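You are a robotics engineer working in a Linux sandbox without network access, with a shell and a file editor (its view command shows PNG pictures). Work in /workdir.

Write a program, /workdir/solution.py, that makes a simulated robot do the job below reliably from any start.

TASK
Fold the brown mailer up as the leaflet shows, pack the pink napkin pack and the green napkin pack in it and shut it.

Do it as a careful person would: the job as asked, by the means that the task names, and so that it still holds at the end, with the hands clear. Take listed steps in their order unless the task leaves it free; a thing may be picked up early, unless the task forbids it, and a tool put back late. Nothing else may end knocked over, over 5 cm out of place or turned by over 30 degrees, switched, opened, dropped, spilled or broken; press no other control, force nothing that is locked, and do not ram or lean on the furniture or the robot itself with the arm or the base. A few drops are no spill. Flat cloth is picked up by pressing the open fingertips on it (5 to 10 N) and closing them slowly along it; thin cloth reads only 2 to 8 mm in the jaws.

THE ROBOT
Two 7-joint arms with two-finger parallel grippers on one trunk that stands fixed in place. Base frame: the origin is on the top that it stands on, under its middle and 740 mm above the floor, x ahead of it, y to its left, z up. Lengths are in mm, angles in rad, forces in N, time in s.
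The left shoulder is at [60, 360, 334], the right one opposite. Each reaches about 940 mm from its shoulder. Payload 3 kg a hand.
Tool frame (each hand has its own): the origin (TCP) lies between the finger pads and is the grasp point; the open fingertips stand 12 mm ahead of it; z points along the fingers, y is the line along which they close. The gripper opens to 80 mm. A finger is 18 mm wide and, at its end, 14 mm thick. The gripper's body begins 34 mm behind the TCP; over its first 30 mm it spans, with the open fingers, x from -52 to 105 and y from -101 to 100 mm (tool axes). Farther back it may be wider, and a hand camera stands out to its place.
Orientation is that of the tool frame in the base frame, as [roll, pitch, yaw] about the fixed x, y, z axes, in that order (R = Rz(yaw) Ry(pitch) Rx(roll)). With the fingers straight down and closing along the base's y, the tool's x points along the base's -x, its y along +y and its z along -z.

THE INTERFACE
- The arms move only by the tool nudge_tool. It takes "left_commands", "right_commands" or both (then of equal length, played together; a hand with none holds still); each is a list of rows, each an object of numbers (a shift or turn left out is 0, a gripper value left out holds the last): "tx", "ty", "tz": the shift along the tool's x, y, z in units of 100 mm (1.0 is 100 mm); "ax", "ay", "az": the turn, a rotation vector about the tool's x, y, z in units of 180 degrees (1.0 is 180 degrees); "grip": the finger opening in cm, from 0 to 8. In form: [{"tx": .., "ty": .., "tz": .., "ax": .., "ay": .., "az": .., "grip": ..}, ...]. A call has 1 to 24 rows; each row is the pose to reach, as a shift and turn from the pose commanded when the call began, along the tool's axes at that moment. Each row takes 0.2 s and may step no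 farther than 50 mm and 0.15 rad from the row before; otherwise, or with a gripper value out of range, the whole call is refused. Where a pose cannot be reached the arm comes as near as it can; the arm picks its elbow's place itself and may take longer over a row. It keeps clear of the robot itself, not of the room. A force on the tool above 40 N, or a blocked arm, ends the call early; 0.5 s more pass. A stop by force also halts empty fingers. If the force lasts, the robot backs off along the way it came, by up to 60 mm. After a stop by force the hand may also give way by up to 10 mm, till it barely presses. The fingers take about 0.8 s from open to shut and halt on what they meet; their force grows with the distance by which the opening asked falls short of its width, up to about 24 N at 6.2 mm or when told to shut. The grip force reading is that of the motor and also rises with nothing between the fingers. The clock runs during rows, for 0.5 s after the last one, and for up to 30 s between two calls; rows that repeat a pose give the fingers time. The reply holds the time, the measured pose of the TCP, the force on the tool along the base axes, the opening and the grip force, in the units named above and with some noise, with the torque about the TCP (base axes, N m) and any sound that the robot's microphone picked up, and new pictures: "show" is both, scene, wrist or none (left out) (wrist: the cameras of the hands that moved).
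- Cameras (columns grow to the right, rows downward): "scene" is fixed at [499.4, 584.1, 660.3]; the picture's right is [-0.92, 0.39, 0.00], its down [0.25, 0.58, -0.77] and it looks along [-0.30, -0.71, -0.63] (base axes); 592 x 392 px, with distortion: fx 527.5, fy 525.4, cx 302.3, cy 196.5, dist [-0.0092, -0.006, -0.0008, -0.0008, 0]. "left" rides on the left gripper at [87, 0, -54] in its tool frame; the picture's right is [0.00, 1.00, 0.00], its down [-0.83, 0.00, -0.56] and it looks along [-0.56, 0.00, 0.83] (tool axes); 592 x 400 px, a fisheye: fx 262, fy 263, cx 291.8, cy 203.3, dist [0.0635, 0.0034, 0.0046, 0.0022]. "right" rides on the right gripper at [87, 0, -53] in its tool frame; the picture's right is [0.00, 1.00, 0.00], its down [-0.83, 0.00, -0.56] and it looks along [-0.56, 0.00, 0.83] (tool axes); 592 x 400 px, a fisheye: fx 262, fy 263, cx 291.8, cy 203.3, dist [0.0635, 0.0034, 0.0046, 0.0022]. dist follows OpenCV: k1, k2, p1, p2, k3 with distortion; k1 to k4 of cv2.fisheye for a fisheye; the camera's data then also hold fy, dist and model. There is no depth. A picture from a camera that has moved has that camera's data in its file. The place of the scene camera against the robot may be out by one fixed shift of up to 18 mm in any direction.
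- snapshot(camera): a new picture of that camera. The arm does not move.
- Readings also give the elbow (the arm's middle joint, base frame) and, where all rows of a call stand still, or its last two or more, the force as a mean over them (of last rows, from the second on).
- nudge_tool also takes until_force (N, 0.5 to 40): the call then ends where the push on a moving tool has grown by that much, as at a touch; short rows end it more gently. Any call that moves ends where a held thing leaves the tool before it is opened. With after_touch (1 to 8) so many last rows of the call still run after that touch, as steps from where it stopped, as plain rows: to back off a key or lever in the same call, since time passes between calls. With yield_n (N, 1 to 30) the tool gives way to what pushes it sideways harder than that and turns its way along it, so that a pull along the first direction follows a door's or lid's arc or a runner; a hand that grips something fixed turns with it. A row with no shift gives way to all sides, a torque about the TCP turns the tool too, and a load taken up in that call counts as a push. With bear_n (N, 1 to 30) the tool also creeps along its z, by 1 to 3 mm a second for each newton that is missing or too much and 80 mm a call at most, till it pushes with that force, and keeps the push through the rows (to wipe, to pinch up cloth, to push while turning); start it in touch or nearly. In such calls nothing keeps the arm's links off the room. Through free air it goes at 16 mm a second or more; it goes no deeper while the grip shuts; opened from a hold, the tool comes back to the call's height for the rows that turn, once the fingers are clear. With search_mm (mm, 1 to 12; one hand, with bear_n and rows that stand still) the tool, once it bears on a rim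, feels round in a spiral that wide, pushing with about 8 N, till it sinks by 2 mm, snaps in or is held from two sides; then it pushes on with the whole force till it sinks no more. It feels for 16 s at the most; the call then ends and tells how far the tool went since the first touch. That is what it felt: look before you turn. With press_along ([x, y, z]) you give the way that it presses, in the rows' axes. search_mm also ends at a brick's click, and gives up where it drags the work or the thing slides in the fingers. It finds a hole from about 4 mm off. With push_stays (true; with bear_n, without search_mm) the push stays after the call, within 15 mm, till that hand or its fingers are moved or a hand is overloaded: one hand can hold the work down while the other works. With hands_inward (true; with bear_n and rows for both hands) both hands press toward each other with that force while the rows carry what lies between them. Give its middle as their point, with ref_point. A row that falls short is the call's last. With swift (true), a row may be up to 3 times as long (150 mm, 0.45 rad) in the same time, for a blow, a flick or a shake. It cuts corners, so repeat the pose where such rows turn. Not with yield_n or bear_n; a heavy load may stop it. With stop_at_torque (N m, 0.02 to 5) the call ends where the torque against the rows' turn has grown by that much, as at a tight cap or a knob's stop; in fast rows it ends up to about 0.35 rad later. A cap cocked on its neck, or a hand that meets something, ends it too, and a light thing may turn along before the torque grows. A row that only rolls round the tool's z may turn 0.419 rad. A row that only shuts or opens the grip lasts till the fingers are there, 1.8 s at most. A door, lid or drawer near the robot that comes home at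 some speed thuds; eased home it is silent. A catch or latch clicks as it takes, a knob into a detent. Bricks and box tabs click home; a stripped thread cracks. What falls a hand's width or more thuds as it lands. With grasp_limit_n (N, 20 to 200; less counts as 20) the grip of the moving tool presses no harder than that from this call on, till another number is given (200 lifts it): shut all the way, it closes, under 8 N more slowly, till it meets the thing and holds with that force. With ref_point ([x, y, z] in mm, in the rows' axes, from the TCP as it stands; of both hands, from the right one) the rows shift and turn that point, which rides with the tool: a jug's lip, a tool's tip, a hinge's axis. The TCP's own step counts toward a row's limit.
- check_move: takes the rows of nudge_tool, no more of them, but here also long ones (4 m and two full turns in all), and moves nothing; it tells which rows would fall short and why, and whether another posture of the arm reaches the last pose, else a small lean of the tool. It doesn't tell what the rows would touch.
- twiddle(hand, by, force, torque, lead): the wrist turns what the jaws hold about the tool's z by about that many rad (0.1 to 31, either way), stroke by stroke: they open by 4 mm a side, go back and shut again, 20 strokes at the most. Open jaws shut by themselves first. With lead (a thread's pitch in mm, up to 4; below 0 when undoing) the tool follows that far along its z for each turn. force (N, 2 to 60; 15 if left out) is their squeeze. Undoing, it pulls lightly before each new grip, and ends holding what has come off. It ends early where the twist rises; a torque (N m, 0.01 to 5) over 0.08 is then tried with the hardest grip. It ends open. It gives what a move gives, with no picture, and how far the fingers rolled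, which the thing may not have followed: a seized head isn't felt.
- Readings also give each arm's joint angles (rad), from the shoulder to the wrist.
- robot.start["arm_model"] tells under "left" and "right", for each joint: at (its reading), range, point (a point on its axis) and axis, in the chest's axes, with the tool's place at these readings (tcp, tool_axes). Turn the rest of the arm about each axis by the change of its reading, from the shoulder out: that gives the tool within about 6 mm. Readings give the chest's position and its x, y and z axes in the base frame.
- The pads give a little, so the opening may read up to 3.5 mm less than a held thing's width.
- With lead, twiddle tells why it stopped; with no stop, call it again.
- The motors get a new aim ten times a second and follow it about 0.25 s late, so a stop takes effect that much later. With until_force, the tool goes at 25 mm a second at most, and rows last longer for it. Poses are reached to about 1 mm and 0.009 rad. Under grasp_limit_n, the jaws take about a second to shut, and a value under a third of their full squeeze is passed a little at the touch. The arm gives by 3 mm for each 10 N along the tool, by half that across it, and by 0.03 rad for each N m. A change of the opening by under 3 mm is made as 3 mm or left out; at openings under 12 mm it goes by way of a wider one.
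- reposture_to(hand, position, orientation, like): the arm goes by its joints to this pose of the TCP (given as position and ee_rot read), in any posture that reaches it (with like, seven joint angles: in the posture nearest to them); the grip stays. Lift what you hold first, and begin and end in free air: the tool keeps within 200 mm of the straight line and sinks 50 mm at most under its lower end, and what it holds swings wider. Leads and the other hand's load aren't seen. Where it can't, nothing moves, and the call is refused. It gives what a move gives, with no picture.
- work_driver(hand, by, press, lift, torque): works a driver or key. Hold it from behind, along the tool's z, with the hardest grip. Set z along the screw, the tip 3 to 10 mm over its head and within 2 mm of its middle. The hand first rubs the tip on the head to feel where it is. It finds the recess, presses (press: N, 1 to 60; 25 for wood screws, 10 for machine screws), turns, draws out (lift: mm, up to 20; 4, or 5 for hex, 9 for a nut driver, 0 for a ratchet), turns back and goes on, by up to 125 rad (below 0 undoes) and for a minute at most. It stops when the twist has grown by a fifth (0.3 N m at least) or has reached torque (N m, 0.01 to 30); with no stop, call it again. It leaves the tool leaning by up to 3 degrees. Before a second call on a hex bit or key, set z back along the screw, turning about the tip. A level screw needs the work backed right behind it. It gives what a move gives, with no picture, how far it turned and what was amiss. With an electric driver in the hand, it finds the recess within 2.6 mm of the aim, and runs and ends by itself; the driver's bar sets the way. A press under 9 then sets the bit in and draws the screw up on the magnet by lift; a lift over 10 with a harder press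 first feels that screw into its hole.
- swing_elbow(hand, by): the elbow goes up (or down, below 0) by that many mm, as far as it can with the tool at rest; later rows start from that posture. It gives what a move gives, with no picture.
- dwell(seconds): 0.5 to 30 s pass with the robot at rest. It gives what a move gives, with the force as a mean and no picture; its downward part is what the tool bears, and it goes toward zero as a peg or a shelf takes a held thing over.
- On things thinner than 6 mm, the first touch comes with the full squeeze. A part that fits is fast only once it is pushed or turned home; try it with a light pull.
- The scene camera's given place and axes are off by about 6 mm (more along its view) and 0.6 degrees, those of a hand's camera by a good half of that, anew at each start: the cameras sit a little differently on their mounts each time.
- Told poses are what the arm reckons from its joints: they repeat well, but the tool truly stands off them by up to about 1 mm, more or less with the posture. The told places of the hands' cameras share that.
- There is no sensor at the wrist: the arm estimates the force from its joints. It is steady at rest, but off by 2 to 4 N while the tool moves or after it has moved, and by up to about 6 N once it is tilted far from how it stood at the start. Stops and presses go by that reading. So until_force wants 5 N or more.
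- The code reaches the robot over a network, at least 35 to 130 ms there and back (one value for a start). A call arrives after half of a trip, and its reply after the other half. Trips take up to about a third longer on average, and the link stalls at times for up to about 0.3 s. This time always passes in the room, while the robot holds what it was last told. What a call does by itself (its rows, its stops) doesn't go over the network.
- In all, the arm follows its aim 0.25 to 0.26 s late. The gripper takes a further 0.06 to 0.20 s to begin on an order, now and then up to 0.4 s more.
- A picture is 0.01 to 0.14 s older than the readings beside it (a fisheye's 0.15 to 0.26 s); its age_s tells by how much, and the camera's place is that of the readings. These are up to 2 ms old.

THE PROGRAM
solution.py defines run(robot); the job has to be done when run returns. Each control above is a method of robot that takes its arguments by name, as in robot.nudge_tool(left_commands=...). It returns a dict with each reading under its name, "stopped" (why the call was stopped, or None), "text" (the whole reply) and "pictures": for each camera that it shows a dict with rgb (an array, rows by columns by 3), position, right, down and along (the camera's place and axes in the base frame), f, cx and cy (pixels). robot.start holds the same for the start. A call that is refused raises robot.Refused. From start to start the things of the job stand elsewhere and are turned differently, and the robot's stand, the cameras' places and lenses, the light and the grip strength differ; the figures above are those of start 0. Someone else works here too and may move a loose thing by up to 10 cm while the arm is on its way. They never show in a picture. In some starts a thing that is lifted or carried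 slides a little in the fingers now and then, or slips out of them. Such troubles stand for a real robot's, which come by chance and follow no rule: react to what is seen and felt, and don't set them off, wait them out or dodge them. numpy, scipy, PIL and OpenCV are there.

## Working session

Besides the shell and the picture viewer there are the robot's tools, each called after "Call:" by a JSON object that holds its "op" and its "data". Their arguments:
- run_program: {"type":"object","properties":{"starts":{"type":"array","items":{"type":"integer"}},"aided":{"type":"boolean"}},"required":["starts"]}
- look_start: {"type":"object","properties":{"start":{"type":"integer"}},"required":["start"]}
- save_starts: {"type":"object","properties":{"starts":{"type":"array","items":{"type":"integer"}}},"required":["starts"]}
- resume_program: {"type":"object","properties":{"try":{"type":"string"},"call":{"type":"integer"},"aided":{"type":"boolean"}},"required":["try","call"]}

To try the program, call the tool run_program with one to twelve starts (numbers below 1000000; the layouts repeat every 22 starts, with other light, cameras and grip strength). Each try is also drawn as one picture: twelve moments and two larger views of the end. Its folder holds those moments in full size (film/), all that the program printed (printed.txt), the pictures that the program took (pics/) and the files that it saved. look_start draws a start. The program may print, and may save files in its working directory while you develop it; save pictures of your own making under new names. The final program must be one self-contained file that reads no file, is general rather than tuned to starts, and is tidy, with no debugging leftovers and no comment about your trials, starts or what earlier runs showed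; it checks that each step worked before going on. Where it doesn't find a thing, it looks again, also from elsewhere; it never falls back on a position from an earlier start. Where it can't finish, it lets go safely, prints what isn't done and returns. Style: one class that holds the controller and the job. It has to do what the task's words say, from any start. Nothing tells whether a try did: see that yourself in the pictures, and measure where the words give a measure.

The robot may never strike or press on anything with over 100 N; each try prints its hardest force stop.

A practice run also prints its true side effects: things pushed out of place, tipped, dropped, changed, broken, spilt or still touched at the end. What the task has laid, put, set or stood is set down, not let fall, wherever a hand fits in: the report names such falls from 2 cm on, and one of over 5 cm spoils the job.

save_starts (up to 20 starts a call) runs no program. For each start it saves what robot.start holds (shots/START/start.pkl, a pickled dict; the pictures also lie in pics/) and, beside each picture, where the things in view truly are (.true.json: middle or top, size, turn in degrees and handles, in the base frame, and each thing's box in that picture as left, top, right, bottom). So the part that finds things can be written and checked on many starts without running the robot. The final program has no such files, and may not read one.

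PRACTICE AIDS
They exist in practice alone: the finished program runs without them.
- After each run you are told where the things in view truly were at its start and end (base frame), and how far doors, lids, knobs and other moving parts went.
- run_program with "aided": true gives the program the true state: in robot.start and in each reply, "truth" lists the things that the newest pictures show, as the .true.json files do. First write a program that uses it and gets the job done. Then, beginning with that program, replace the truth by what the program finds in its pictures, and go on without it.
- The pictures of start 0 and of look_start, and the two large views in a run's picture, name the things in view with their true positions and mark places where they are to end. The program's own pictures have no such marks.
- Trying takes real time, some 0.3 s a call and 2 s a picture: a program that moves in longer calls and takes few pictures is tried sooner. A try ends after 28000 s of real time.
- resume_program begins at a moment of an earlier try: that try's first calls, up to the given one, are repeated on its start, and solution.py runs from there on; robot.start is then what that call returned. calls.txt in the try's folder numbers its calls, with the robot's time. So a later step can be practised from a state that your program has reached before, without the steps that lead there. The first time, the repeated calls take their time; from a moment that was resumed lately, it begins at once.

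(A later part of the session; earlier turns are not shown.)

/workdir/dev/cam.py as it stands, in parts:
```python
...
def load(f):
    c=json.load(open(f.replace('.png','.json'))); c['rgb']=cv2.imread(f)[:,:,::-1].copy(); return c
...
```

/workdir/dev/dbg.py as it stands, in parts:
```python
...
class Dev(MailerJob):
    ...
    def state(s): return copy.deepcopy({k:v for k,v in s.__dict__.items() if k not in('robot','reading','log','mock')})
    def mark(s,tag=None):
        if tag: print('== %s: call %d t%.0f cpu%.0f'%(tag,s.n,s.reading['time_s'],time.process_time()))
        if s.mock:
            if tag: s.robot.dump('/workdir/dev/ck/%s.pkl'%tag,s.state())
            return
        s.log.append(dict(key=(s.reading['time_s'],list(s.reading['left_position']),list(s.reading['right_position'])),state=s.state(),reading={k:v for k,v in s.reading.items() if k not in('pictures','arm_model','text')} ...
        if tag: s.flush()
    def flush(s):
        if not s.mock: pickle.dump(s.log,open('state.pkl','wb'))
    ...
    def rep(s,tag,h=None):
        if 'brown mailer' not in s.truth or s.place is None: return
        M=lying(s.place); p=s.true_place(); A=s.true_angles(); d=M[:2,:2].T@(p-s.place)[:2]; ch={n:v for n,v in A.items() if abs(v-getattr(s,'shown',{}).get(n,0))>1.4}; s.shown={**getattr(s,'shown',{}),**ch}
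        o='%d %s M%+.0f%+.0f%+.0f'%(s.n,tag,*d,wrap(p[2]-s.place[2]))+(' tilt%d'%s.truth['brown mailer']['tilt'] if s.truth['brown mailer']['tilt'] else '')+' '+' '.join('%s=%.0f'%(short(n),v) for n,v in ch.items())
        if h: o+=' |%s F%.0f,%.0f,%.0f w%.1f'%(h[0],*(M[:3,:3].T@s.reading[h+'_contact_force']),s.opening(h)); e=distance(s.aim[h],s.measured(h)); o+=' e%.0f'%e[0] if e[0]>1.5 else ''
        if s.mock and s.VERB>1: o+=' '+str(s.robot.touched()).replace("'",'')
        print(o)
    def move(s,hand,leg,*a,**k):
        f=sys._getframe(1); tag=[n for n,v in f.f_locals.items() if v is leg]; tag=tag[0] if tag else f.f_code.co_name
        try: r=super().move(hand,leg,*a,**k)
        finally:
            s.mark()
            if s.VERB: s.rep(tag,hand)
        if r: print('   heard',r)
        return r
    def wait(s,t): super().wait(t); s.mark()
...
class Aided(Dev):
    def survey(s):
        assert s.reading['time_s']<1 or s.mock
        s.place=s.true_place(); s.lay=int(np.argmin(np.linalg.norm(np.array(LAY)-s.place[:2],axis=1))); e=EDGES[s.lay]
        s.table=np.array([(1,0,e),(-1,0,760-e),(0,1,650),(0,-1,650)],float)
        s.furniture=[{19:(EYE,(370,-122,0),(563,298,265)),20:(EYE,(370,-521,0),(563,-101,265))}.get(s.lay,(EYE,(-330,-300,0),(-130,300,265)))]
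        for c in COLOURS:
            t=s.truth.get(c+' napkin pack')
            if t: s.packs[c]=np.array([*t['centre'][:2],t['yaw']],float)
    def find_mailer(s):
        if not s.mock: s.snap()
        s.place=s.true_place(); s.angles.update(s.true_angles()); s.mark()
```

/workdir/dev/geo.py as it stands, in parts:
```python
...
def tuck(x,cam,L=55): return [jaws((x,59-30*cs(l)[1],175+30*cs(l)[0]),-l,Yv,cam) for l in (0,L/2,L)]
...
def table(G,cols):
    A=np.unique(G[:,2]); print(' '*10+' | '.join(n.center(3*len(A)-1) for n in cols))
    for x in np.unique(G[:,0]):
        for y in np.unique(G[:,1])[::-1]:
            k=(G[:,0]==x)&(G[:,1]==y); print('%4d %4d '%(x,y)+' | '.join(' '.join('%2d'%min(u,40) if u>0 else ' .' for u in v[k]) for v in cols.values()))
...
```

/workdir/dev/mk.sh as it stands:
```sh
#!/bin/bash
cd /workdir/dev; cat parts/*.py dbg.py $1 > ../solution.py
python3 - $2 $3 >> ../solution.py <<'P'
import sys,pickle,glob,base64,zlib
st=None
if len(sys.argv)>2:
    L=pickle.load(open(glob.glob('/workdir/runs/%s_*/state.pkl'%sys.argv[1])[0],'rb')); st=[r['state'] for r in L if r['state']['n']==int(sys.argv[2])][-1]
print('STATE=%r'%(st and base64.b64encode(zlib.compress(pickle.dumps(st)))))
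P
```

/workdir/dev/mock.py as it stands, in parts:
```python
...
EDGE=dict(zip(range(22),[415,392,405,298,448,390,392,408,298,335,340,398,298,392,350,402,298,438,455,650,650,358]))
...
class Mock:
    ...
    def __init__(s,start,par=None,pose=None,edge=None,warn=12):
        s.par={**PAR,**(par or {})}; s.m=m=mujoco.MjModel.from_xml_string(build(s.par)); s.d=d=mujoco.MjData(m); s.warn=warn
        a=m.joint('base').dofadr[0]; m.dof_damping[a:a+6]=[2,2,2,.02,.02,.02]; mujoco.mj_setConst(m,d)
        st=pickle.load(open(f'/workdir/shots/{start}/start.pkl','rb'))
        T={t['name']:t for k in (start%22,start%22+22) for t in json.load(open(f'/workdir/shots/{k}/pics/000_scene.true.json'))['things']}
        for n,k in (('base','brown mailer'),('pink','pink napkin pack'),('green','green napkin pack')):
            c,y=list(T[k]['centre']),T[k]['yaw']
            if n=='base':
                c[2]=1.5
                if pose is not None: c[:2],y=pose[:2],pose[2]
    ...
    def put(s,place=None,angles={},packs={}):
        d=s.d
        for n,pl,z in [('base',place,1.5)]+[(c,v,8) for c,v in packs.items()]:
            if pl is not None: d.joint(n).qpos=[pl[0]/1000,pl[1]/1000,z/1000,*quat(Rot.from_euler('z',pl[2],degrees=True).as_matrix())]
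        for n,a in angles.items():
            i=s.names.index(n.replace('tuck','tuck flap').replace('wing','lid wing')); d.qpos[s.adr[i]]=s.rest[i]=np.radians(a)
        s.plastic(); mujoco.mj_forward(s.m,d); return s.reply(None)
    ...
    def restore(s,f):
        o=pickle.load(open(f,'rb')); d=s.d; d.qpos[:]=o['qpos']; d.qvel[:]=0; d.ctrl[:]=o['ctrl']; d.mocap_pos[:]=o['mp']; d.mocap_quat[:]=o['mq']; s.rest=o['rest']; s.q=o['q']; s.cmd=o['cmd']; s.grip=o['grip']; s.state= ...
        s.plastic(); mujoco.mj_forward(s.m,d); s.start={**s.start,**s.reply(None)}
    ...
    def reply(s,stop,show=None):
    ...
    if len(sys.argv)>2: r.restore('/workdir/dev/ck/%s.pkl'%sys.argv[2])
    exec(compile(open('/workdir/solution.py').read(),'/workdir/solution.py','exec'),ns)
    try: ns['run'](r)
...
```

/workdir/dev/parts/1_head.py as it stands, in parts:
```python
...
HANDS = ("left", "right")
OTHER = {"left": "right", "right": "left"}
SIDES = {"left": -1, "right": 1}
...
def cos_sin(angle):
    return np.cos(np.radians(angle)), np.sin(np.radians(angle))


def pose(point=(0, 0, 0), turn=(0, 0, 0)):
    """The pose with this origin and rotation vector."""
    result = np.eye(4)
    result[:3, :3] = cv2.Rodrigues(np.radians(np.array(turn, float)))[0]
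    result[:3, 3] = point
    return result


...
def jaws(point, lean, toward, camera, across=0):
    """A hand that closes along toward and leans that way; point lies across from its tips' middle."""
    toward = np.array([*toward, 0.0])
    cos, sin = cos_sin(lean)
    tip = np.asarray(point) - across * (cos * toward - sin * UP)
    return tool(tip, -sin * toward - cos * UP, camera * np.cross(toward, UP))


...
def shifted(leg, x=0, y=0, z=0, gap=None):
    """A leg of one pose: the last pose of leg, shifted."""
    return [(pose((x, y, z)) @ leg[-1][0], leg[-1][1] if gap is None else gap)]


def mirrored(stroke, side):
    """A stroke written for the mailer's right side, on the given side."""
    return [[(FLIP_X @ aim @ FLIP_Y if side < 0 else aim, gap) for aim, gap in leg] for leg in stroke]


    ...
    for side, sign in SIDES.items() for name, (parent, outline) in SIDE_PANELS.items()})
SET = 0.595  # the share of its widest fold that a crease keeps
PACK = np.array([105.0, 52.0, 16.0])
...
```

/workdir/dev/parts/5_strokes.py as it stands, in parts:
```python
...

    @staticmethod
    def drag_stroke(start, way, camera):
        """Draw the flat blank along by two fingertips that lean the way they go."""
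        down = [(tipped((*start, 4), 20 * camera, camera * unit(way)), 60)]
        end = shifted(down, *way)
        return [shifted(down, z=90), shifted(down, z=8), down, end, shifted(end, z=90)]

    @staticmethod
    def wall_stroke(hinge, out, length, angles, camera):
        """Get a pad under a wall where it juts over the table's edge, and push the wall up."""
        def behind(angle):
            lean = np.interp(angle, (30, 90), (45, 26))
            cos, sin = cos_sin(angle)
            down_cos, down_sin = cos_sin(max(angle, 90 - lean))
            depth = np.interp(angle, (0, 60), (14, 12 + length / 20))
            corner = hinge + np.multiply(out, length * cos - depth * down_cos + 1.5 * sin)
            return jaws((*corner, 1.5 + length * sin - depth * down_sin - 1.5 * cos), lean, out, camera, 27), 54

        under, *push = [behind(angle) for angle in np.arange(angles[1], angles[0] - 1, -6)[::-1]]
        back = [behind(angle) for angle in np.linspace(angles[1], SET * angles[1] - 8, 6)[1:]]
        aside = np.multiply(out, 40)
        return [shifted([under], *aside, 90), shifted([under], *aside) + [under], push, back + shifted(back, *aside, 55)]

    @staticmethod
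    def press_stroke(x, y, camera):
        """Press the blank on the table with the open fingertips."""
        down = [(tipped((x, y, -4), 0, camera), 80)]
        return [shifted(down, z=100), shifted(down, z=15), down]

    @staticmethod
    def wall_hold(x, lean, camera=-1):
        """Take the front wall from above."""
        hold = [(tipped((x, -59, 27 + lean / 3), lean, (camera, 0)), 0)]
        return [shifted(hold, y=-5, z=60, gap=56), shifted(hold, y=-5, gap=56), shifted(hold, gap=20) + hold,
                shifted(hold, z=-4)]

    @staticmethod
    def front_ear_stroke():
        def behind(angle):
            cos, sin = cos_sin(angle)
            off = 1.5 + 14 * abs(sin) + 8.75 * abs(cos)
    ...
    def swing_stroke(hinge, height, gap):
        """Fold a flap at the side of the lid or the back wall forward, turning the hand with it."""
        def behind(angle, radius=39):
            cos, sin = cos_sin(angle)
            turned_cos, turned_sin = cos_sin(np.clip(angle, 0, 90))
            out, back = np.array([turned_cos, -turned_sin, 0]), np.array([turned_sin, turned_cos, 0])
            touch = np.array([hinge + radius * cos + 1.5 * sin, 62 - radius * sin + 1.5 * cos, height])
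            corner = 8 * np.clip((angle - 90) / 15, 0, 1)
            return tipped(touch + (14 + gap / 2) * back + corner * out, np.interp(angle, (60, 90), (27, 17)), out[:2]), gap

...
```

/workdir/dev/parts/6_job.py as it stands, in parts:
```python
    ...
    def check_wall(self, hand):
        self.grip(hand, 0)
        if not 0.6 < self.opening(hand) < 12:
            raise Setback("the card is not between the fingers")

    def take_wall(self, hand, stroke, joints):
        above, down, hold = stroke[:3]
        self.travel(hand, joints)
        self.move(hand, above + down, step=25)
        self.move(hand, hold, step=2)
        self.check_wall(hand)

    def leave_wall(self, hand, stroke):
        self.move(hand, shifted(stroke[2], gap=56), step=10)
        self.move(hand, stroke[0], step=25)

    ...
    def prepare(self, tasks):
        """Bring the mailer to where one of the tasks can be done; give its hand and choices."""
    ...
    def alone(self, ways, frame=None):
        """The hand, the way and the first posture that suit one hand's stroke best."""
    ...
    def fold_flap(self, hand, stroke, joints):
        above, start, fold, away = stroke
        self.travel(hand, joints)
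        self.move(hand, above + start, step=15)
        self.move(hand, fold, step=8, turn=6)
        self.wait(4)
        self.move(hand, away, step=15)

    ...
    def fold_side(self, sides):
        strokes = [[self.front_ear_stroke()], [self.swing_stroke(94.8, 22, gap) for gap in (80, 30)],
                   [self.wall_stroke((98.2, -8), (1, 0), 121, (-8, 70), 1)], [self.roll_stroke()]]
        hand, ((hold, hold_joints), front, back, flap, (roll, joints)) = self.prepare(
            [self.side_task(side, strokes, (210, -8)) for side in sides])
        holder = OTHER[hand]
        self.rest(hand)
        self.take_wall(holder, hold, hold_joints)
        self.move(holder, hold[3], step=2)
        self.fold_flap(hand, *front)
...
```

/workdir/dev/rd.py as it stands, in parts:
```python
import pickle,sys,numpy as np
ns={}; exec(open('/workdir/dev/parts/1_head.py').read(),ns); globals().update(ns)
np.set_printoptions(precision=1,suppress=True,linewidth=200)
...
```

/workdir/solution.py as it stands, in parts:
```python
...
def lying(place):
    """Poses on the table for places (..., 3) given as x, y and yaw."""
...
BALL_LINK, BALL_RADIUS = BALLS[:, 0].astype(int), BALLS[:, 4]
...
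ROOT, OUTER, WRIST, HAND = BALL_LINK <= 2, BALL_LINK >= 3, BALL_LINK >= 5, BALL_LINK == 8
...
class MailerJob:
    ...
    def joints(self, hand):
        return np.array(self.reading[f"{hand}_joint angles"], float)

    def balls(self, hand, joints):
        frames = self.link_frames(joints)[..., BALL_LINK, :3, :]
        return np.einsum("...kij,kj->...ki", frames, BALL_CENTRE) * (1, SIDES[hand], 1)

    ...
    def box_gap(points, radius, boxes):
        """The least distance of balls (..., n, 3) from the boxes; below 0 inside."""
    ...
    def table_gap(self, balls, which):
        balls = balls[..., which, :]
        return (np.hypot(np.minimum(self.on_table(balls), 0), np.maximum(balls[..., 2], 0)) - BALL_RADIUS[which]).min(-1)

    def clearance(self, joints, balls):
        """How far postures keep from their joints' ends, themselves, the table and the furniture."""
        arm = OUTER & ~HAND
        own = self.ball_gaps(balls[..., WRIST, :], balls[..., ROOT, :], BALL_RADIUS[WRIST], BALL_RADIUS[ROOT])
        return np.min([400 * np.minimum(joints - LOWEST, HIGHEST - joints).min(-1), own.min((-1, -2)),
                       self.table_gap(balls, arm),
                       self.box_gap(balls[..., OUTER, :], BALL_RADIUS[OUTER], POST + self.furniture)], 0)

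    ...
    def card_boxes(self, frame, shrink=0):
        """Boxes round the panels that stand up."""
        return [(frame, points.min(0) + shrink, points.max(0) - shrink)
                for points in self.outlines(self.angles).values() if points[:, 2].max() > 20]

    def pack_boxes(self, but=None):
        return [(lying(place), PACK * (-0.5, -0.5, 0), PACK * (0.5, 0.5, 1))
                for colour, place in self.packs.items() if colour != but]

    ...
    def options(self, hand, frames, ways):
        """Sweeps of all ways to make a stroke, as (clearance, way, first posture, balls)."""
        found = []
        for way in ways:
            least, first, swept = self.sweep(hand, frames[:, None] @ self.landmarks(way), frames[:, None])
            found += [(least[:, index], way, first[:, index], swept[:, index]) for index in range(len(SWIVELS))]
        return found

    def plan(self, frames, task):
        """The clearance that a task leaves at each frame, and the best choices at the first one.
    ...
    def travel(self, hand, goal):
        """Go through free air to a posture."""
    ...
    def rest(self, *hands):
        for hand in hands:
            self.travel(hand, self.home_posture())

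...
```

```bash
cd /workdir; ls v | head -80; ls runs | tail -5; ls runs/038_start18 runs/038_start18/pics runs/038_start18/film; cat shots/18/pics/000_scene.true.json | head -c 3500
```

```text
a.png
b.png
m0.png
m1.png
s.png
034_start18
035_start18
036_start18
037_start18
038_start18
runs/038_start18:
calls.txt
film
film.png
pics
printed.txt
solution.py
state.pkl

runs/038_start18/film:
00_195s.png
01_212s.png
02_223s.png
03_255s.png
04_285s.png
05_304s.png
06_333s.png
07_355s.png
08_393s.png
09_437s.png
10_465s.png
11_482s.png

runs/038_start18/pics:
096_scene.json
096_scene.png
148_scene.json
148_scene.png
160_scene.json
160_scene.png
204_scene.json
204_scene.png
{"time_s": 0.0, "things": [{"name": "brown mailer", "centre": [273.0, -32.0, 2.0], "size": [196.0, 118.0, 3.0], "yaw": 86.0, "tilt": 0, "foot_top_z": [0.0, 3.0], "box": [303, 206, 392, 263]}, {"name": "pink napkin pack", "centre": [264.0, -484.0, 8.0], "size": [105.0, 52.0, 16.0], "yaw": -18.0, "tilt": 0, "foot_top_z": [0.0, 16.0], "box": [137, 243, 169, 284]}, {"name": "brown mailer inside", "top": [269.0, -32.0, 3.0], "size": [152.0, 91.0], "yaw": 86.0}, {"name": "green napkin pack", "centre": [283.0, 312.0, 8.0], "size": [105.0, 52.0, 16.0], "yaw": -13.0, "tilt": 0, "foot_top_z": [0.0, 16.0], "box": [479, 194, 503, 239]}, {"name": "brown mailer right front ear", "centre": [369.0, 82.0, 2.0], "handles": [[366.0, 104.0, 2.0]], "moves": "turns", "axis": [1.0, -0.07, 0.0], "pivot": [369.0, 56.0, 2.0], "now": -0.0, "shut_open": [90.0, 0.0], "box": [390, 256, 416, 281]}, {"name": "brown mailer front wall", "centre": [361.0, -38.0, 2.0], "moves": "turns", "axis": [-0.07, -1.0, 0.0], "pivot": [332.0, -36.0, 2.0], "now": 0.0, "shut_open": [90.0, 0.0], "box": [309, 256, 393, 288]}, {"name": "brown mailer left front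 ear", "centre": [352.0, -159.0, 2.0], "handles": [[346.0, -180.0, 2.0]], "moves": "turns", "axis": [-1.0, 0.07, 0.0], "pivot": [356.0, -133.0, 2.0], "now": -0.0, "shut_open": [90.0, 0.0], "box": [286, 264, 311, 288]}, {"name": "brown mailer right wall top", "centre": [285.0, 128.0, 2.0], "moves": "turns", "axis": [1.0, -0.07, 0.0], "pivot": [284.0, 125.0, 2.0], "now": 0.0, "shut_open": [90.0, 0.0], "box": [410, 206, 419, 253]}, {"name": "brown mailer right inner wall", "centre": [287.0, 161.0, 2.0], "handles": [[288.0, 182.0, 2.0]], "moves": "turns", "axis": [1.0, -0.07, 0.0], "pivot": [285.0, 132.0, 2.0], "now": 0.0, "shut_open": [90.0, 0.0], "box": [413, 205, 444, 253]}, {"name": "brown mailer right outer wall", "centre": [282.0, 96.0, 2.0], "moves": "turns", "axis": [1.0, -0.07, 0.0], "pivot": [280.0, 66.0, 2.0], "now": -0.0, "shut_open": [90.0, 0.0], "box": [385, 204, 417, 257]}, {"name": "brown mailer left inner wall", "centre": [260.0, -225.0, 2.0], "handles": [[258.0, -246.0, 2.0]], "moves": "turns", "axis": [-1.0, 0.07, 0.0], "pivot": [262.0, -196.0, 2.0], "now": 0.0, "shut_open": [90.0, 0.0], "box": [251, 216, 279, 265]}, {"name": "brown mailer left wall top", "centre": [262.0, -193.0, 2.0], "moves": "turns", "axis": [-1.0, 0.07, 0.0], "pivot": [262.0, -189.0, 2.0], "now": 0.0, "shut_open": [90.0, 0.0], "box": [276, 216, 282, 264]}, {"name": "brown mailer left outer wall", "centre": [264.0, -160.0, 2.0], "moves": "turns", "axis": [-1.0, 0.07, 0.0], "pivot": [266.0, -130.0, 2.0], "now": -0.0, "shut_open": [90.0, 0.0], "box": [278, 213, 307, 266]}]}
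```

View /workdir/runs/038_start18/film.png

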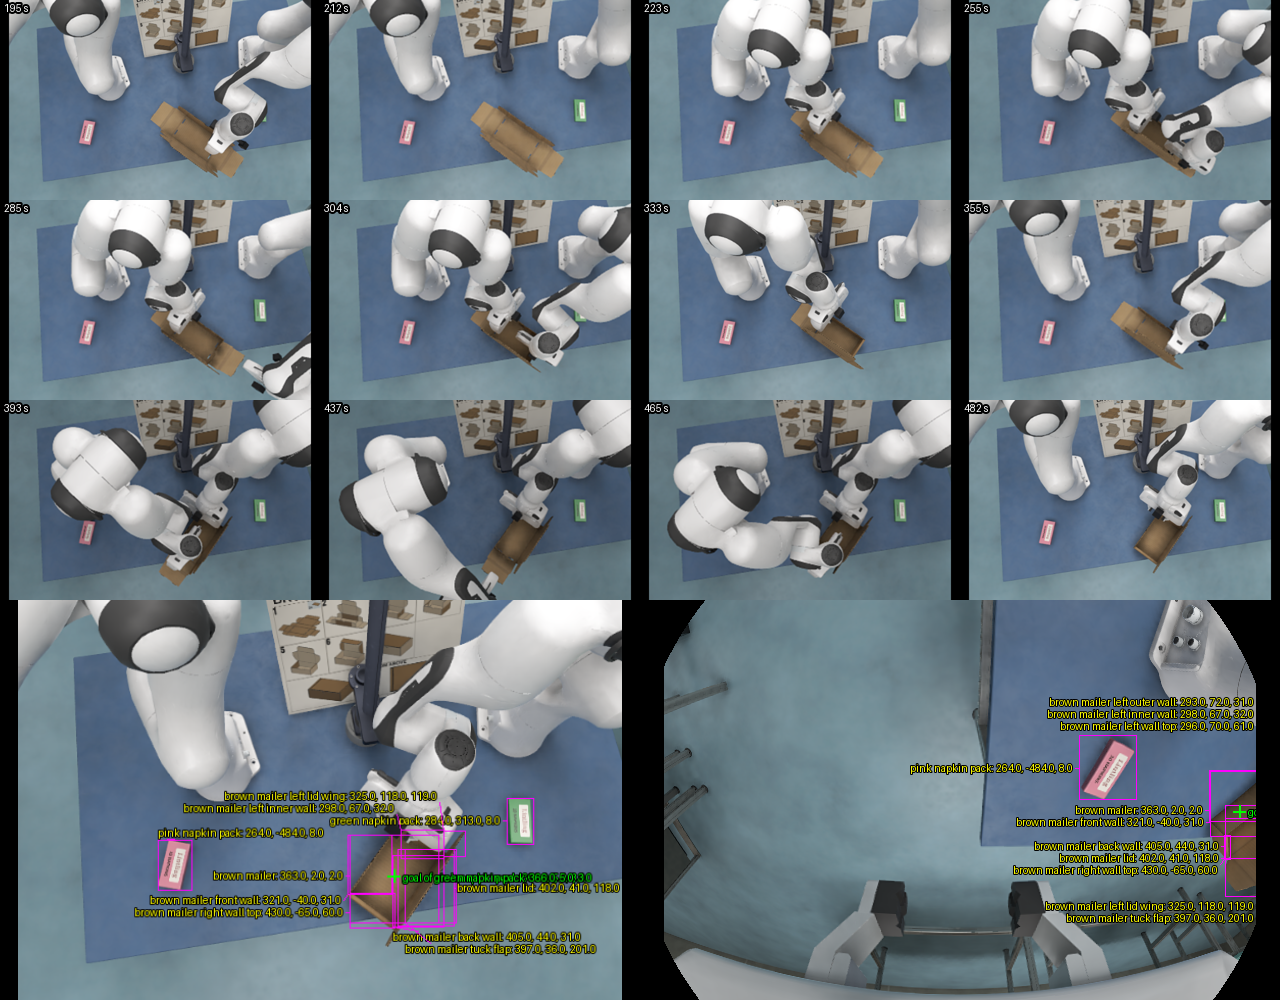

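```bash
cd /workdir; python3 - <<'P'
import pickle,glob
L=pickle.load(open('runs/038_start18/state.pkl','rb'))
s=L[-1]['state']
for k,v in s['truth'].items(): print(k,{a:b for a,b in v.items() if a not in('name','box')})
print(s['angles'])
P
cat runs/038_start18/calls.txt | tail -5; cat dev/mont.py dev/cam.py
```

```text
brown mailer {'centre': [363.0, 2.0, 2.0], 'size': [196.0, 118.0, 3.0], 'yaw': -45.0, 'tilt': 0, 'foot_top_z': [0.0, 3.0]}
pink napkin pack {'centre': [264.0, -484.0, 8.0], 'size': [105.0, 52.0, 16.0], 'yaw': -18.0, 'tilt': 0, 'foot_top_z': [0.0, 16.0]}
brown mailer inside {'top': [366.0, 5.0, 3.0], 'size': [152.0, 91.0], 'yaw': -45.0}
green napkin pack {'centre': [284.0, 313.0, 8.0], 'size': [105.0, 52.0, 16.0], 'yaw': -11.0, 'tilt': 0, 'foot_top_z': [0.0, 16.0]}
brown mailer right front ear {'centre': [407.0, -88.0, 30.0], 'handles': [[422.0, -74.0, 26.0]], 'moves': 'turns', 'axis': [0.0, 0.0, 1.0], 'pivot': [388.0, -107.0, 32.0], 'now': 89.5, 'shut_open': [90.0, 0.0]}
brown mailer front wall {'centre': [321.0, -40.0, 31.0], 'moves': 'turns', 'axis': [-0.71, 0.71, 0.0], 'pivot': [321.0, -39.0, 2.0], 'now': 89.6, 'shut_open': [90.0, 0.0]}
brown mailer left front ear {'centre': [272.0, 46.0, 30.0], 'handles': [[287.0, 61.0, 26.0]], 'moves': 'turns', 'axis': [0.0, 0.0, -1.0], 'pivot': [254.0, 28.0, 32.0], 'now': 89.5, 'shut_open': [90.0, 0.0]}
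brown mailer right wall top {'centre': [430.0, -65.0, 60.0], 'moves': 'turns', 'axis': [-0.71, -0.71, 0.0], 'pivot': [433.0, -68.0, 61.0], 'now': 91.3, 'shut_open': [90.0, 0.0]}
brown mailer right inner wall {'centre': [427.0, -62.0, 31.0], 'handles': [[427.0, -62.0, 10.0]], 'moves': 'turns', 'axis': [-0.71, -0.71, 0.0], 'pivot': [428.0, -63.0, 60.0], 'now': 88.1, 'shut_open': [90.0, 0.0]}
brown mailer right outer wall {'centre': [433.0, -67.0, 32.0], 'moves': 'turns', 'axis': [-0.71, -0.71, 0.0], 'pivot': [433.0, -67.0, 2.0], 'now': 89.5, 'shut_open': [90.0, 0.0]}
brown mailer left inner wall {'centre': [298.0, 67.0, 32.0], 'handles': [[299.0, 67.0, 11.0]], 'moves': 'turns', 'axis': [0.71, 0.71, 0.0], 'pivot': [298.0, 67.0, 61.0], 'now': 92.8, 'shut_open': [90.0, 0.0]}
brown mailer left wall top {'centre': [296.0, 70.0, 61.0], 'moves': 'turns', 'axis': [0.71, 0.71, 0.0], 'pivot': [293.0, 72.0, 61.0], 'now': 86.5, 'shut_open': [90.0, 0.0]}
brown mailer left outer wall {'centre': [293.0, 72.0, 31.0], 'moves': 'turns', 'axis': [0.71, 0.71, 0.0], 'pivot': [294.0, 72.0, 2.0], 'now': 89.5, 'shut_open': [90.0, 0.0]}
brown mailer back wall {'centre': [405.0, 44.0, 31.0], 'moves': 'turns', 'axis': [0.71, -0.71, 0.0], 'pivot': [405.0, 44.0, 2.0], 'now': 88.9, 'shut_open': [90.0, 0.0]}
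brown mailer right back ear {'centre': [455.0, -41.0, 31.0], 'handles': [[440.0, -56.0, 28.0]], 'moves': 'turns', 'axis': [-0.02, -0.02, -1.0], 'pivot': [473.0, -22.0, 32.0], 'now': 89.5, 'shut_open': [90.0, 0.0]}
brown mailer left back ear {'centre': [319.0, 93.0, 30.0], 'handles': [[304.0, 79.0, 27.0]], 'moves': 'turns', 'axis': [0.01, 0.01, 1.0], 'pivot': [338.0, 112.0, 32.0], 'now': 89.5, 'shut_open': [90.0, 0.0]}
brown mailer lid {'centre': [402.0, 41.0, 118.0], 'moves': 'turns', 'axis': [0.71, -0.71, 0.0], 'pivot': [406.0, 45.0, 61.0], 'now': 5.9, 'shut_open': [90.0, 0.0]}
brown mailer right lid wing {'centre': [481.0, -34.0, 120.0], 'handles': [[495.0, -49.0, 132.0]], 'moves': 'turns', 'axis': [0.05, 0.05, -1.0], 'pivot': [465.0, -19.0, 117.0], 'now': -1.4, 'shut_open': [90.0, 0.0]}
brown mailer left lid wing {'centre': [325.0, 118.0, 119.0], 'handles': [[310.0, 132.0, 131.0]], 'moves': 'turns', 'axis': [-0.06, -0.06, 1.0], 'pivot': [341.0, 103.0, 116.0], 'now': 0.4, 'shut_open': [90.0, 0.0]}
brown mailer tuck flap {'centre': [397.0, 36.0, 201.0], 'handles': [[396.0, 35.0, 219.0]], 'moves': 'turns', 'axis': [0.71, -0.71, 0.0], 'pivot': [399.0, 38.0, 175.0], 'now': 1.1, 'shut_open': [90.0, 0.0]}
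{'base': 0.0, 'front wall': 89.6, 'back wall': 88.9, 'lid': 5.9, 'tuck': 1.1, 'left front ear': 89.5, 'left back ear': 89.5, 'left outer wall': 89.5, 'left wall top': 86.5, 'left inner wall': 92.8, 'left wing': 0.4, 'right front ear': 89.5, 'right back ear': 89.5, 'right outer wall': 89.5, 'right wall top': 91.3, 'right inner wall': 88.1, 'right wing': -1.4}
162 476.3 s nudge_tool
163 479.3 s reposture_to
164 480.6 s nudge_tool
165 481.9 s nudge_tool
166 482.0 s snapshot
import cv2, numpy as np, glob, sys
run=sorted(glob.glob('/workdir/runs/*'))[-1] if len(sys.argv)<2 or sys.argv[1]=='-' else glob.glob('/workdir/runs/'+sys.argv[1]+'*')[0]
pat=sys.argv[2] if len(sys.argv)>2 else '*'
fs=sorted(glob.glob(run+'/pics/*'+pat+'*.png'))
fs=[f for f in fs if '/000_' not in f]
if len(sys.argv)>3: fs=eval('fs['+sys.argv[3]+']')
ims=[]
for f in fs:
    im=cv2.resize(cv2.imread(f),(592,400)); cv2.putText(im,f.split('/')[-1][:-4],(5,20),0,.6,(0,255,255),2); ims.append(im)
n=3 if len(ims)>4 else 2
while len(ims)%n: ims.append(ims[0]*0)
cv2.imwrite('/workdir/v/a.png',np.vstack([np.hstack(ims[i:i+n]) for i in range(0,len(ims),n)])); print(run,len(fs))
import numpy as np, cv2, json
def load(f):
    c=json.load(open(f.replace('.png','.json'))); c['rgb']=cv2.imread(f)[:,:,::-1].copy(); return c
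def project(c,P):
    P=np.asarray(P,float); d=P-np.array(c['position'])
    x=d@np.array(c['right']); y=d@np.array(c['down']); z=d@np.array(c['along']); k=c['dist']
    if c['model']=='fisheye':
        r=np.hypot(x,y)+1e-9; t=np.arctan2(r,z); t2=t*t
        s=t*(1+t2*(k[0]+t2*(k[1]+t2*(k[2]+t2*k[3]))))/r
        u,v=x*s,y*s
    else:
        z=np.maximum(z,1); x=x/z;y=y/z;r2=x*x+y*y; g=1+r2*(k[0]+r2*(k[1]+r2*k[4]))
        u=x*g+2*k[2]*x*y+k[3]*(r2+2*x*x); v=y*g+k[2]*(r2+2*y*y)+2*k[3]*x*y
    return np.stack([c['cx']+c['f']*u,c['cy']+c['fy']*v],-1)
def rect(c,o,ex,ey,xr,yr,s):
    xs=np.arange(xr[0],xr[1],1/s); ys=np.arange(yr[1],yr[0],-1/s)
    X,Y=np.meshgrid(xs,ys); P=np.array(o)+X[...,None]*np.array(ex)+Y[...,None]*np.array(ey)
    uv=project(c,P).astype(np.float32)
    return cv2.remap(c['rgb'],uv[...,0],uv[...,1],cv2.INTER_CUBIC)
def grid(im,xr,yr,s,st=20):
    im=im.copy(); o=im.copy()
    for x in range(int(np.ceil(xr[0]/st))*st,xr[1],st):
        u=int((x-xr[0])*s); cv2.line(o,(u,0),(u,im.shape[0]),(255,255,0),1); cv2.putText(im,str(x),(u+1,12),0,.35,(255,255,255),1);cv2.putText(o,str(x),(u+1,12),0,.35,(255,255,255),1)
    for y in range(int(np.ceil(yr[0]/st))*st,yr[1],st):
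        v=int((yr[1]-y)*s); cv2.line(o,(0,v),(im.shape[1],v),(255,255,0),1); cv2.putText(im,str(y),(0,v-1),0,.35,(255,255,255),1);cv2.putText(o,str(y),(0,v-1),0,.35,(255,255,255),1)
    return cv2.addWeighted(im,.8,o,.2,0)
```

```bash
cd /workdir/dev; sed -n 1,200p kin.py | grep -n -A12 "^HAND\|^FINGER" | head -40; cat t3.py; ls ck; cat ../runs/038_start18/printed.txt | tail -62
```

```text
66:HAND=[handpts(),box((-53,-30),(-18,18),(-89,-50)),rbox([94.5,0,-70],RC,(13,13,14)),np.vstack([box((31,33),(-5,5),(-102,-90)),box((82,86),(-5,5),(-82,-71))])]
67:FINGER=np.vstack([box((-10.5,10.5),(8,26.4),(-42,-28)),box((-8.7,8.7),(0,14),(-6,12))])
68-if __name__=='__main__':
69-    import pickle,cv2
70-    from cam import *
71-    ims=[]
72-    for s in (2,15,4,10):
73-        d=pickle.load(open(f'../shots/{s}/start.pkl','rb')); c=d['pictures']['scene']; im=cv2.resize(c['rgb'],None,fx=1.5,fy=1.5)
74-        for h in ('left','right'):
75-            F=fk(h,np.array(d[h+'_joint angles'])); print(F[8][:3,3]-d[h+'_position'],logR(F[8][:3,:3].T@Rot.from_euler('xyz',d[h+'_ee_rot']).as_matrix()))
76-            G=[(F[i],p*([1,-1,1] if h=='left' else 1)) for i in LINK for p in LINK[i]]+[(F[8],p) for p in HAND]+[(F[8],(FINGER+[0,40,0])*[1,k,1]) for k in (1,-1)]
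77-            for T,p in G:
78-                uv=project(c,p@T[:3,:3].T+T[:3,3])*1.5+.25
79-                cv2.polylines(im,[cv2.convexHull(uv.astype(np.int32))],True,(255,0,0),1)
import sys,time,pickle,numpy as np
ns={}; exec(''.join(open('parts/'+f).read() for f in ('1_head.py','2_arm.py','3_move.py','5_strokes.py','6_job.py')),ns); globals().update(ns)
np.set_printoptions(precision=1,suppress=True,linewidth=220)
class R: start=pickle.load(open('/workdir/shots/18/start.pkl','rb'))
j=MailerJob(R); j.furniture=[(EYE,(-330,-300,0),(-130,300,265))]
what=sys.argv[1]
for e in map(int,sys.argv[2:]):
    j.table=np.array([(1,0,e),(-1,0,760-e),(0,1,650),(0,-1,650)],float)
    j.angles=dict.fromkeys(PANELS,0.); j.angles['front wall']=82
    if what[0]=='S':
        j.angles['back wall']=80; j.angles['lid']=7
        strokes=[[j.front_ear_stroke()],[j.swing_stroke(94.8,22,g) for g in (80,30)],[j.wall_stroke((98.2,-8),(1,0),121,(-8,70),c) for c in (1,)],[j.roll_stroke()]]
        task=(what[1:] ,strokes,[j.wall_hold(-70,l) for l in (0,22)]); jut=np.array([(219,-17,0),(219,1,0)],float)
    if what[0]=='B':
        task=(what[1:],[[j.wall_stroke((-45,59),(0,1),225,(-7,146),c) for c in (1,-1)]],[j.press_stroke(-195,0,(-1,0))]); jut=np.array([(-54,284,0),(-36,284,0)],float)
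    P=grid([e-65,e-45,e-25],range(-200,241,40),range(-70,20,10))
    P=P[(j.room(P)>0)&(j.on_table(carry(lying(P),jut)).max(-1)<-25)]
    t=time.time(); g=j.plan(lying(P),task)[0]; print('edge',e,len(P),'places',round(time.time()-t),'s')
    for x in np.unique(P[:,0]):
        Y=np.unique(P[:,2]); print(' X',x,' '.join('%4d'%y for y in Y))
        for y in np.unique(P[:,1]):
            row={p[2]:v for p,v in zip(P,g) if p[0]==x and p[1]==y}
            if row and max(row.values())>0: print('%8d'%y,' '.join('%4d'%row[a] if row.get(a,-1)>0 else '   .' for a in Y))
B.pkl
F.pkl
S1.pkl
S2.pkl
state at 71 [1, 0]
prepared left [ 365.    0. -135.] swivels [-0.7, 0.3, 0.7, 0.0, 0.3] gap 33
75 take_wall M+0+0+0  |r F2,1,1 w55.9
76 hold M+1+1+0 fw=90 |r F0,-2,-1 w2.9
77 grip M+1+1+0  |r F-2,-2,-0 w2.9
78 fold_side M+1+1+0  |r F1,-2,10 w2.9 e4
80 fold_flap M+1+1+0  |l F-1,0,0 w0.0
81 fold M+1+1-1 lfe=152 |l F-1,0,-1 w0.0
83 away M+1+1+0 lfe=88 |l F-0,-1,0 w0.0
86 fold_flap M+1+1+0 lbe=4 |l F-1,-1,0 w79.8
88 fold M+1+1+0 bw=81 lbe=148 |l F0,-2,0 w79.8
90 away M+1+1+0 lbe=85 |l F-0,-1,-1 w80.1
92 push_wall M+1+1+0 bw=78 |l F-1,-0,-1 w54.1
94 push M+1+1+0 low=64 lwt=7 liw=6 |l F-2,-1,-1 w54.1
96 away M+1+1+0 low=34 lwt=1 liw=1 |l F-0,0,-2 w54.1
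98 fold_side M+1+1+0  |l F-0,-1,1 w0.0
99 lift M+1+1+0 lbe=89 low=87 lwt=5 liw=4 |l F-2,1,-1 w0.0
100 fold M+1+1+0 lbe=91 low=82 lwt=76 liw=20 |l F-0,0,3 w70.2
101 down M+1+1+0 bw=80 lfe=89 lbe=89 low=88 lwt=64 liw=86 |l F-1,-2,2 w50.2
105 squeeze M+0+0+0 bw=82 low=90 liw=113 |l F1,1,0 w11.7
107 lock M+1+1+0 lwt=70 liw=108 |l F-3,-7,23 w15.6 e10
109 lock M+1+1+0 bw=88 lwt=88 liw=92 |l F-2,-4,17 w16.1 e8
   heard click, click
110 loose M+0+0+0  |l F-1,-0,1 w44.2
111 away M+1+1+0  |l F1,-0,-0 w44.2
113 leave_wall M+0+0+0  |r F0,-1,-1 w56.2 e4
114 leave_wall M+0+0+0  |r F0,0,-2 w56.2 e4
== S1: call 115 t333 cpu14
haul left [ 365.    0. -135.] [365.   0. -90.] [365.   0. -45.]
119 take_wall M+0+0+0  |l F-1,-1,0 w56.2
120 hold M+0+0+0  |l F-2,1,0 w2.9
121 grip M+0+0+0  |l F-2,1,0 w2.9
123 haul M+0+0+90  |l F-1,1,-1 w2.9
124 leave_wall M+0+0+0  |l F1,0,-1 w55.9
125 leave_wall M+0+0+0  |l F-0,-0,1 w55.9
prepared right [365.   0. -45.] swivels [0.0, 0.3, 0.7, 0.0, 1.1] gap 20
129 take_wall M-3+0+0  |l F-1,0,-0 w55.9
130 hold M-2+1+0  |l F-1,1,-1 w2.9
131 grip M-2+1+0  |l F-1,1,-1 w2.9
132 fold_side M-2+1+0  |l F-3,1,10 w2.9 e4
134 fold_flap M-2+1+0  |r F-2,-0,0 w0.0
135 fold M-2+1+0 rfe=151 |r F0,2,-1 w0.0
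137 away M-2+1+0 rfe=87 |r F-0,1,-2 w0.0
140 fold_flap M-2+1+0  |r F-0,-1,2 w79.6
142 fold M-5+4+2 rbe=139 rw=-3 |r F1,-2,1 w79.3
144 away M-2+1+0 lwt=87 rbe=80 rw=-2 |r F-0,-1,-2 w79.6
146 push_wall M-3+0+0  |r F0,-1,-1 w53.6
148 push M-4+1+0 rbe=87 row=63 rwt=7 riw=6 |r F2,-0,0 w53.8
150 away M-4+1+0 row=33 rwt=1 riw=1 |r F-1,-1,0 w53.6
153 fold_side M-3+0+0 ld=5 rbe=82 |r F1,1,0 w0.0
154 lift M-4+1+0 rfe=89 rbe=89 row=85 rwt=5 riw=4 |r F2,-1,0 w0.0
155 fold M-4+1+0 row=81 rwt=85 riw=10 |r F-3,0,2 w70.2
156 down M-2+1+0 row=89 rwt=92 riw=58 |r F-3,-1,1 w50.4
158 squeeze M-1+0+0 rwt=72 riw=102 |r F-4,-2,-1 w13.5 e2
160 lock M-2+1+0 row=90 rwt=92 riw=88 |r F1,-3,21 w16.4 e7
   heard click, click
161 loose M-2+1+0  |r F-0,0,-1 w44.2
162 away M-2+1+0  |r F1,-0,-1 w44.2
164 leave_wall M-3+0+0  |l F-0,1,-1 w55.9 e2
165 leave_wall M-3+0+0  |l F-0,1,-1 w55.9
== S2: call 166 t482 cpu25
```

```bash
cd /workdir/dev; cp -r parts old/parts_038; python3 - <<'P'
import re
p='parts/5_strokes.py'; s=open(p).read()
s=s.replace("np.interp(angle, (60, 90), (27, 17)), out[:2]), gap","27, out[:2]), gap")
s+='''
    @staticmethod
    def lid_point(lid, tuck=0, reach=0):
        """The middle of the card so far past the tuck's crease, as y and z."""
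        (lid_cos, lid_sin), (cos, sin) = cos_sin(lid), cos_sin(lid + tuck)
        return np.array([59 - LID * lid_sin - reach * sin, 60.2 + LID * lid_cos + reach * cos])

    def tuck_stroke(self, x, camera):
        """Kink the tuck with the pads, then fold it under the palm."""
        def held(lid, tuck, gap=0):
            return jaws((x, *self.lid_point(lid, tuck, 24)), lid + tuck, (0, -1), camera), gap

        def palmed(lid, tuck, lean, short=0):
            """The tuck's edge lies on the palm, 25 mm ahead of its middle."""
            aim = jaws((x, *self.lid_point(lid, tuck, TUCK)), lean, (0, -1), camera, 25)
            return aim @ pose((0, 0, 46 - short)), 80

        start = [held(self.angles["lid"], -self.angles["lid"], 60)]
        kink = [held(*step) for step in ((0, 0), (-7, 22), (-14, 44))]
        ready = [held(-8, 27, 80), palmed(-6, 27, 0, 8)]
        fold = [palmed(-6, tuck, max(0, tuck - 96)) for tuck in range(36, 127, 10)]
        back = [palmed(-6, 100, 4), palmed(-6, 72, 0)]
        return [shifted(start, z=60), start, shifted(start, gap=20) + shifted(start, gap=0), kink, ready, fold,
                back + shifted(back, z=70)]

    def lid_stroke(self, x, camera):
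        """Ride on the tuck's crease till the tuck is in, then press the lid down."""
        def astride(lid, tuck, reach, lean, slack=0):
            """The front fingertip lies on the tuck, so far from the crease, the other on the lid."""
            (lid_cos, lid_sin), (cos, sin) = cos_sin(lid - lean), cos_sin(lid + tuck - lean)
            gap = reach * (sin - cos * lid_sin / lid_cos) + 1.5 * (1 / lid_cos - cos + sin * lid_sin / lid_cos) + slack
            cos, sin = cos_sin(lid + tuck)
            touch = self.lid_point(lid, tuck, reach) + 1.5 * np.array([-cos, -sin]) * (1, 1)
            return jaws((x, *touch), lean, (0, -1), camera, gap / 2), gap

        def pressing(lid):
            return jaws((x, *self.lid_point(lid, 0, -30) + (0, 1.5)), 0, (0, -1), camera, -40), 80

        lid = self.angles["lid"]
        start = [astride(lid, 95, 36, 0, 36)]
        mount = [astride(lid + 4, 112, 36, 0, 20), astride(lid + 10, 120, 36, 0)]
        ride = [astride(lid, 120, np.interp(lid, (45, 72), (36, 22)), np.interp(lid, (25, 65), (0, 22)))
                for lid in range(20, 73, 4)]
        shut = [pressing(lid) for lid in range(74, 93, 2)]
        return [shifted(start, z=75), start, mount, ride, shut, shifted(shut, z=80)]
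'''
open(p,'w').write(s)
p='parts/1_head.py'; s=open(p).read()
s=s.replace("SET = 0.595","LID, TUCK = 114.6, 51.7  # their lengths\nSET = 0.595")
open(p,'w').write(s)
p='parts/6_job.py'; s=open(p).read()
s=s.replace("self.swing_stroke(94.8, 22, gap)","self.swing_stroke(94.8, 28, gap)")
s+='''

    def fold_wing(self, sides):
        last = len(sides) == 1
        strokes = [[self.swing_stroke(86, 112, gap) for gap in (80, 40)]]
        strokes += [[self.tuck_stroke(45, camera) for camera in (1, -1)]] * last
        tasks = [(hand, [[mirrored(way, SIDES[side]) for way in ways] for ways in strokes],
                  [mirrored(self.wall_hold(-40 if last else -70, lean), SIDES[side]) for lean in (0, 22)], None)
                 for side in sides for hand in (side,)]
        hand, ((hold, hold_joints), wing, *tuck) = self.prepare(tasks)
        holder = OTHER[hand]
        self.rest(hand)
        self.take_wall(holder, hold, hold_joints)
        self.move(holder, hold[3], step=2)
        self.fold_flap(hand, *wing)
        self.angles[f"{hand} wing"] = 88
        if tuck:
            self.fold_tuck(hand, *tuck[0])
        self.rest(hand)
        self.leave_wall(holder, hold)

    def fold_tuck(self, hand, stroke, joints):
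        above, down, hold, kink, ready, fold, away = stroke
        self.travel(hand, joints)
        self.move(hand, above + down, step=15)
        self.move(hand, hold, step=2)
        self.check_wall(hand)
        self.move(hand, kink, step=5, turn=3)
        self.wait(3)
        self.move(hand, ready, step=5, turn=4)
        self.move(hand, fold, step=4, turn=4)
        self.wait(4)
        self.move(hand, away, step=10, turn=6)
        self.angles.update(tuck=75, lid=-3)

    def shut_lid(self):
        hand, (above, start, mount, ride, shut, away) = self.alone([self.lid_stroke(0, camera) for camera in (1, -1)])
        self.move(hand, above + start, step=8)
        self.move(hand, mount, step=4)
        for part in (ride[:4], ride[4:8], ride[8:11], ride[11:]):
            self.move(hand, part, step=4, turn=2)
        self.move(hand, shut[:1], step=4, turn=3)
        self.move(hand, shut, step=3)
        self.wait(4)
        self.move(hand, away, step=10)
'''
open(p,'w').write(s)
P
cat > x6.py <<'P'
def run(robot):
    j=Aided(robot); j.VERB=2
    try:
        for k in (1,2):
            sides=[s for s in HANDS if j.angles[s+' wing']<60]
            if sides: j.fold_wing(sides); j.find_mailer(); j.mark('W%d'%(3-len(sides)))
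        j.shut_lid(); j.wait(5); j.find_mailer(); j.rep('end')
    finally: j.flush()
P
cat > lock.py <<'P'
# mock checkpoint: a box with locked sides
import sys,pickle,numpy as np,mock
ns={}; exec(open('/workdir/solution.py').read(),ns)
r=mock.Mock(int(sys.argv[1])); A={n:90 for n in ns['PANELS'] if n not in('base','lid','tuck') and 'wing' not in n}; A['lid']=5
r.put(np.array(eval(sys.argv[2]),float),A); r.start={**r.start,**r.reply(None)}
j=ns['Aided'](r); j.survey(); j.table[0,2]=mock.EDGE[int(sys.argv[1])%22]; j.rest('left','right'); j.find_mailer(); print(j.angles); j.mark(sys.argv[3])
P
./mk.sh x6.py; sed -i 's/s.lay=int(np.argmin(np.linalg.norm(np.array(LAY)-s.place\[:2\],axis=1)))/s.lay=getattr(s.robot,"lay",None) or int(np.argmin(np.linalg.norm(np.array(LAY)-s.place[:2],axis=1)))/' dbg.py; sed -i 's/        s.par={\*\*PAR/        s.lay=start%22; s.par={**PAR/' mock.py; ./mk.sh x6.py;  python3 lock.py 18 "(363,2,-45)" L
```

```text
{'base': 0.0, 'front wall': np.float64(90.1), 'back wall': np.float64(90.4), 'lid': np.float64(5.1), 'tuck': np.float64(0.0), 'left front ear': np.float64(90.0), 'left back ear': np.float64(90.0), 'left outer wall': np.float64(90.1), 'left wall top': np.float64(90.1), 'left inner wall': np.float64(90.0), 'left wing': np.float64(0.0), 'right front ear': np.float64(90.0), 'right back ear': np.float64(90.0), 'right outer wall': np.float64(90.1), 'right wall top': np.float64(90.1), 'right inner wall': np.float64(90.0), 'right wing': np.float64(0.0)}
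== L: call 2 t6 cpu1
```

```bash
cd /workdir/dev; time python3 mock.py 18 L 2>&1 | cut -c1-260 | tail -70
```

```text
prepared right [363.   2. -45.] swivels [-1.1, 0.0] gap 18
Traceback (most recent call last):
  File "/workdir/dev/mock.py", line 270, in <module>
    try: ns['run'](r)
         ~~~~~~~~~^^^
  File "/workdir/solution.py", line 1016, in run
    if sides: j.fold_wing(sides); j.find_mailer(); j.mark('W%d'%(3-len(sides)))
              ~~~~~~~~~~~^^^^^^^
  File "/workdir/solution.py", line 904, in fold_wing
    self.take_wall(holder, hold, hold_joints)
    ~~~~~~~~~~~~~~^^^^^^^^^^^^^^^^^^^^^^^^^^^
  File "/workdir/solution.py", line 746, in take_wall
    self.travel(hand, joints)
    ~~~~~~~~~~~^^^^^^^^^^^^^^
  File "/workdir/solution.py", line 531, in travel
    for joints in self.route(hand, goal):
                  ~~~~~~~~~~^^^^^^^^^^^^
  File "/workdir/solution.py", line 516, in route
    raise Setback(f"the {hand} arm finds no free way")
Setback: the left arm finds no free way
real	2m6.877s
user	2m16.150s
sys	0m2.675s
```

```bash
cd /workdir/dev; cat > t4.py <<'P'
import sys,time,pickle,numpy as np,mock
ns={}; exec(open('/workdir/solution.py').read(),ns); globals().update(ns)
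r=mock.Mock(18); r.restore('ck/L.pkl'); j=Aided(r)
side='right'
task=(side,[[j.swing_stroke(86,112,g) for g in (80,40)]],[j.wall_hold(-70,l) for l in (0,22)],None)
t=time.time(); g,c=j.plan(lying(j.place)[None],task); print(time.time()-t,g,c[0][1],c[1][1])
for hand in HANDS:
  for lean in (0,22):
    o=j.options(hand,lying(j.place)[None],[j.wall_hold(-70,lean)]); print(hand,lean,[round(x[0][0]) for x in o])
goal=c[0][1]; hand='left'; start=j.joints(hand)
b=j.balls(hand,np.array([start,goal])); boxes=j.pack_boxes()+j.card_boxes(lying(j.place))
print(j.clearance(np.array([start,goal]),b), j.box_gap(b[:,OUTER],BALL_RADIUS[OUTER],boxes), j.table_gap(b,HAND))
P
python3 t4.py
```

```text
0.08155989646911621 [17.6] [ 2.1  0.2 -1.1  2.9 -0.5 -0.3  0.8] [ 0.5  0.5  0.   1.8  0.5  1.  -2.2]
left 0 [17, 17, 17, 17, 17, 17, 5]
left 22 [18, 18, 18, 18, -7, 18, -23]
right 0 [64, 64, -14, 61, -111, 26, -184]
right 22 [-79, -102, -57, -87, -31, -1, 20]
[140.9  67.7] [413.7   8.1] [324.9  90.6]
```

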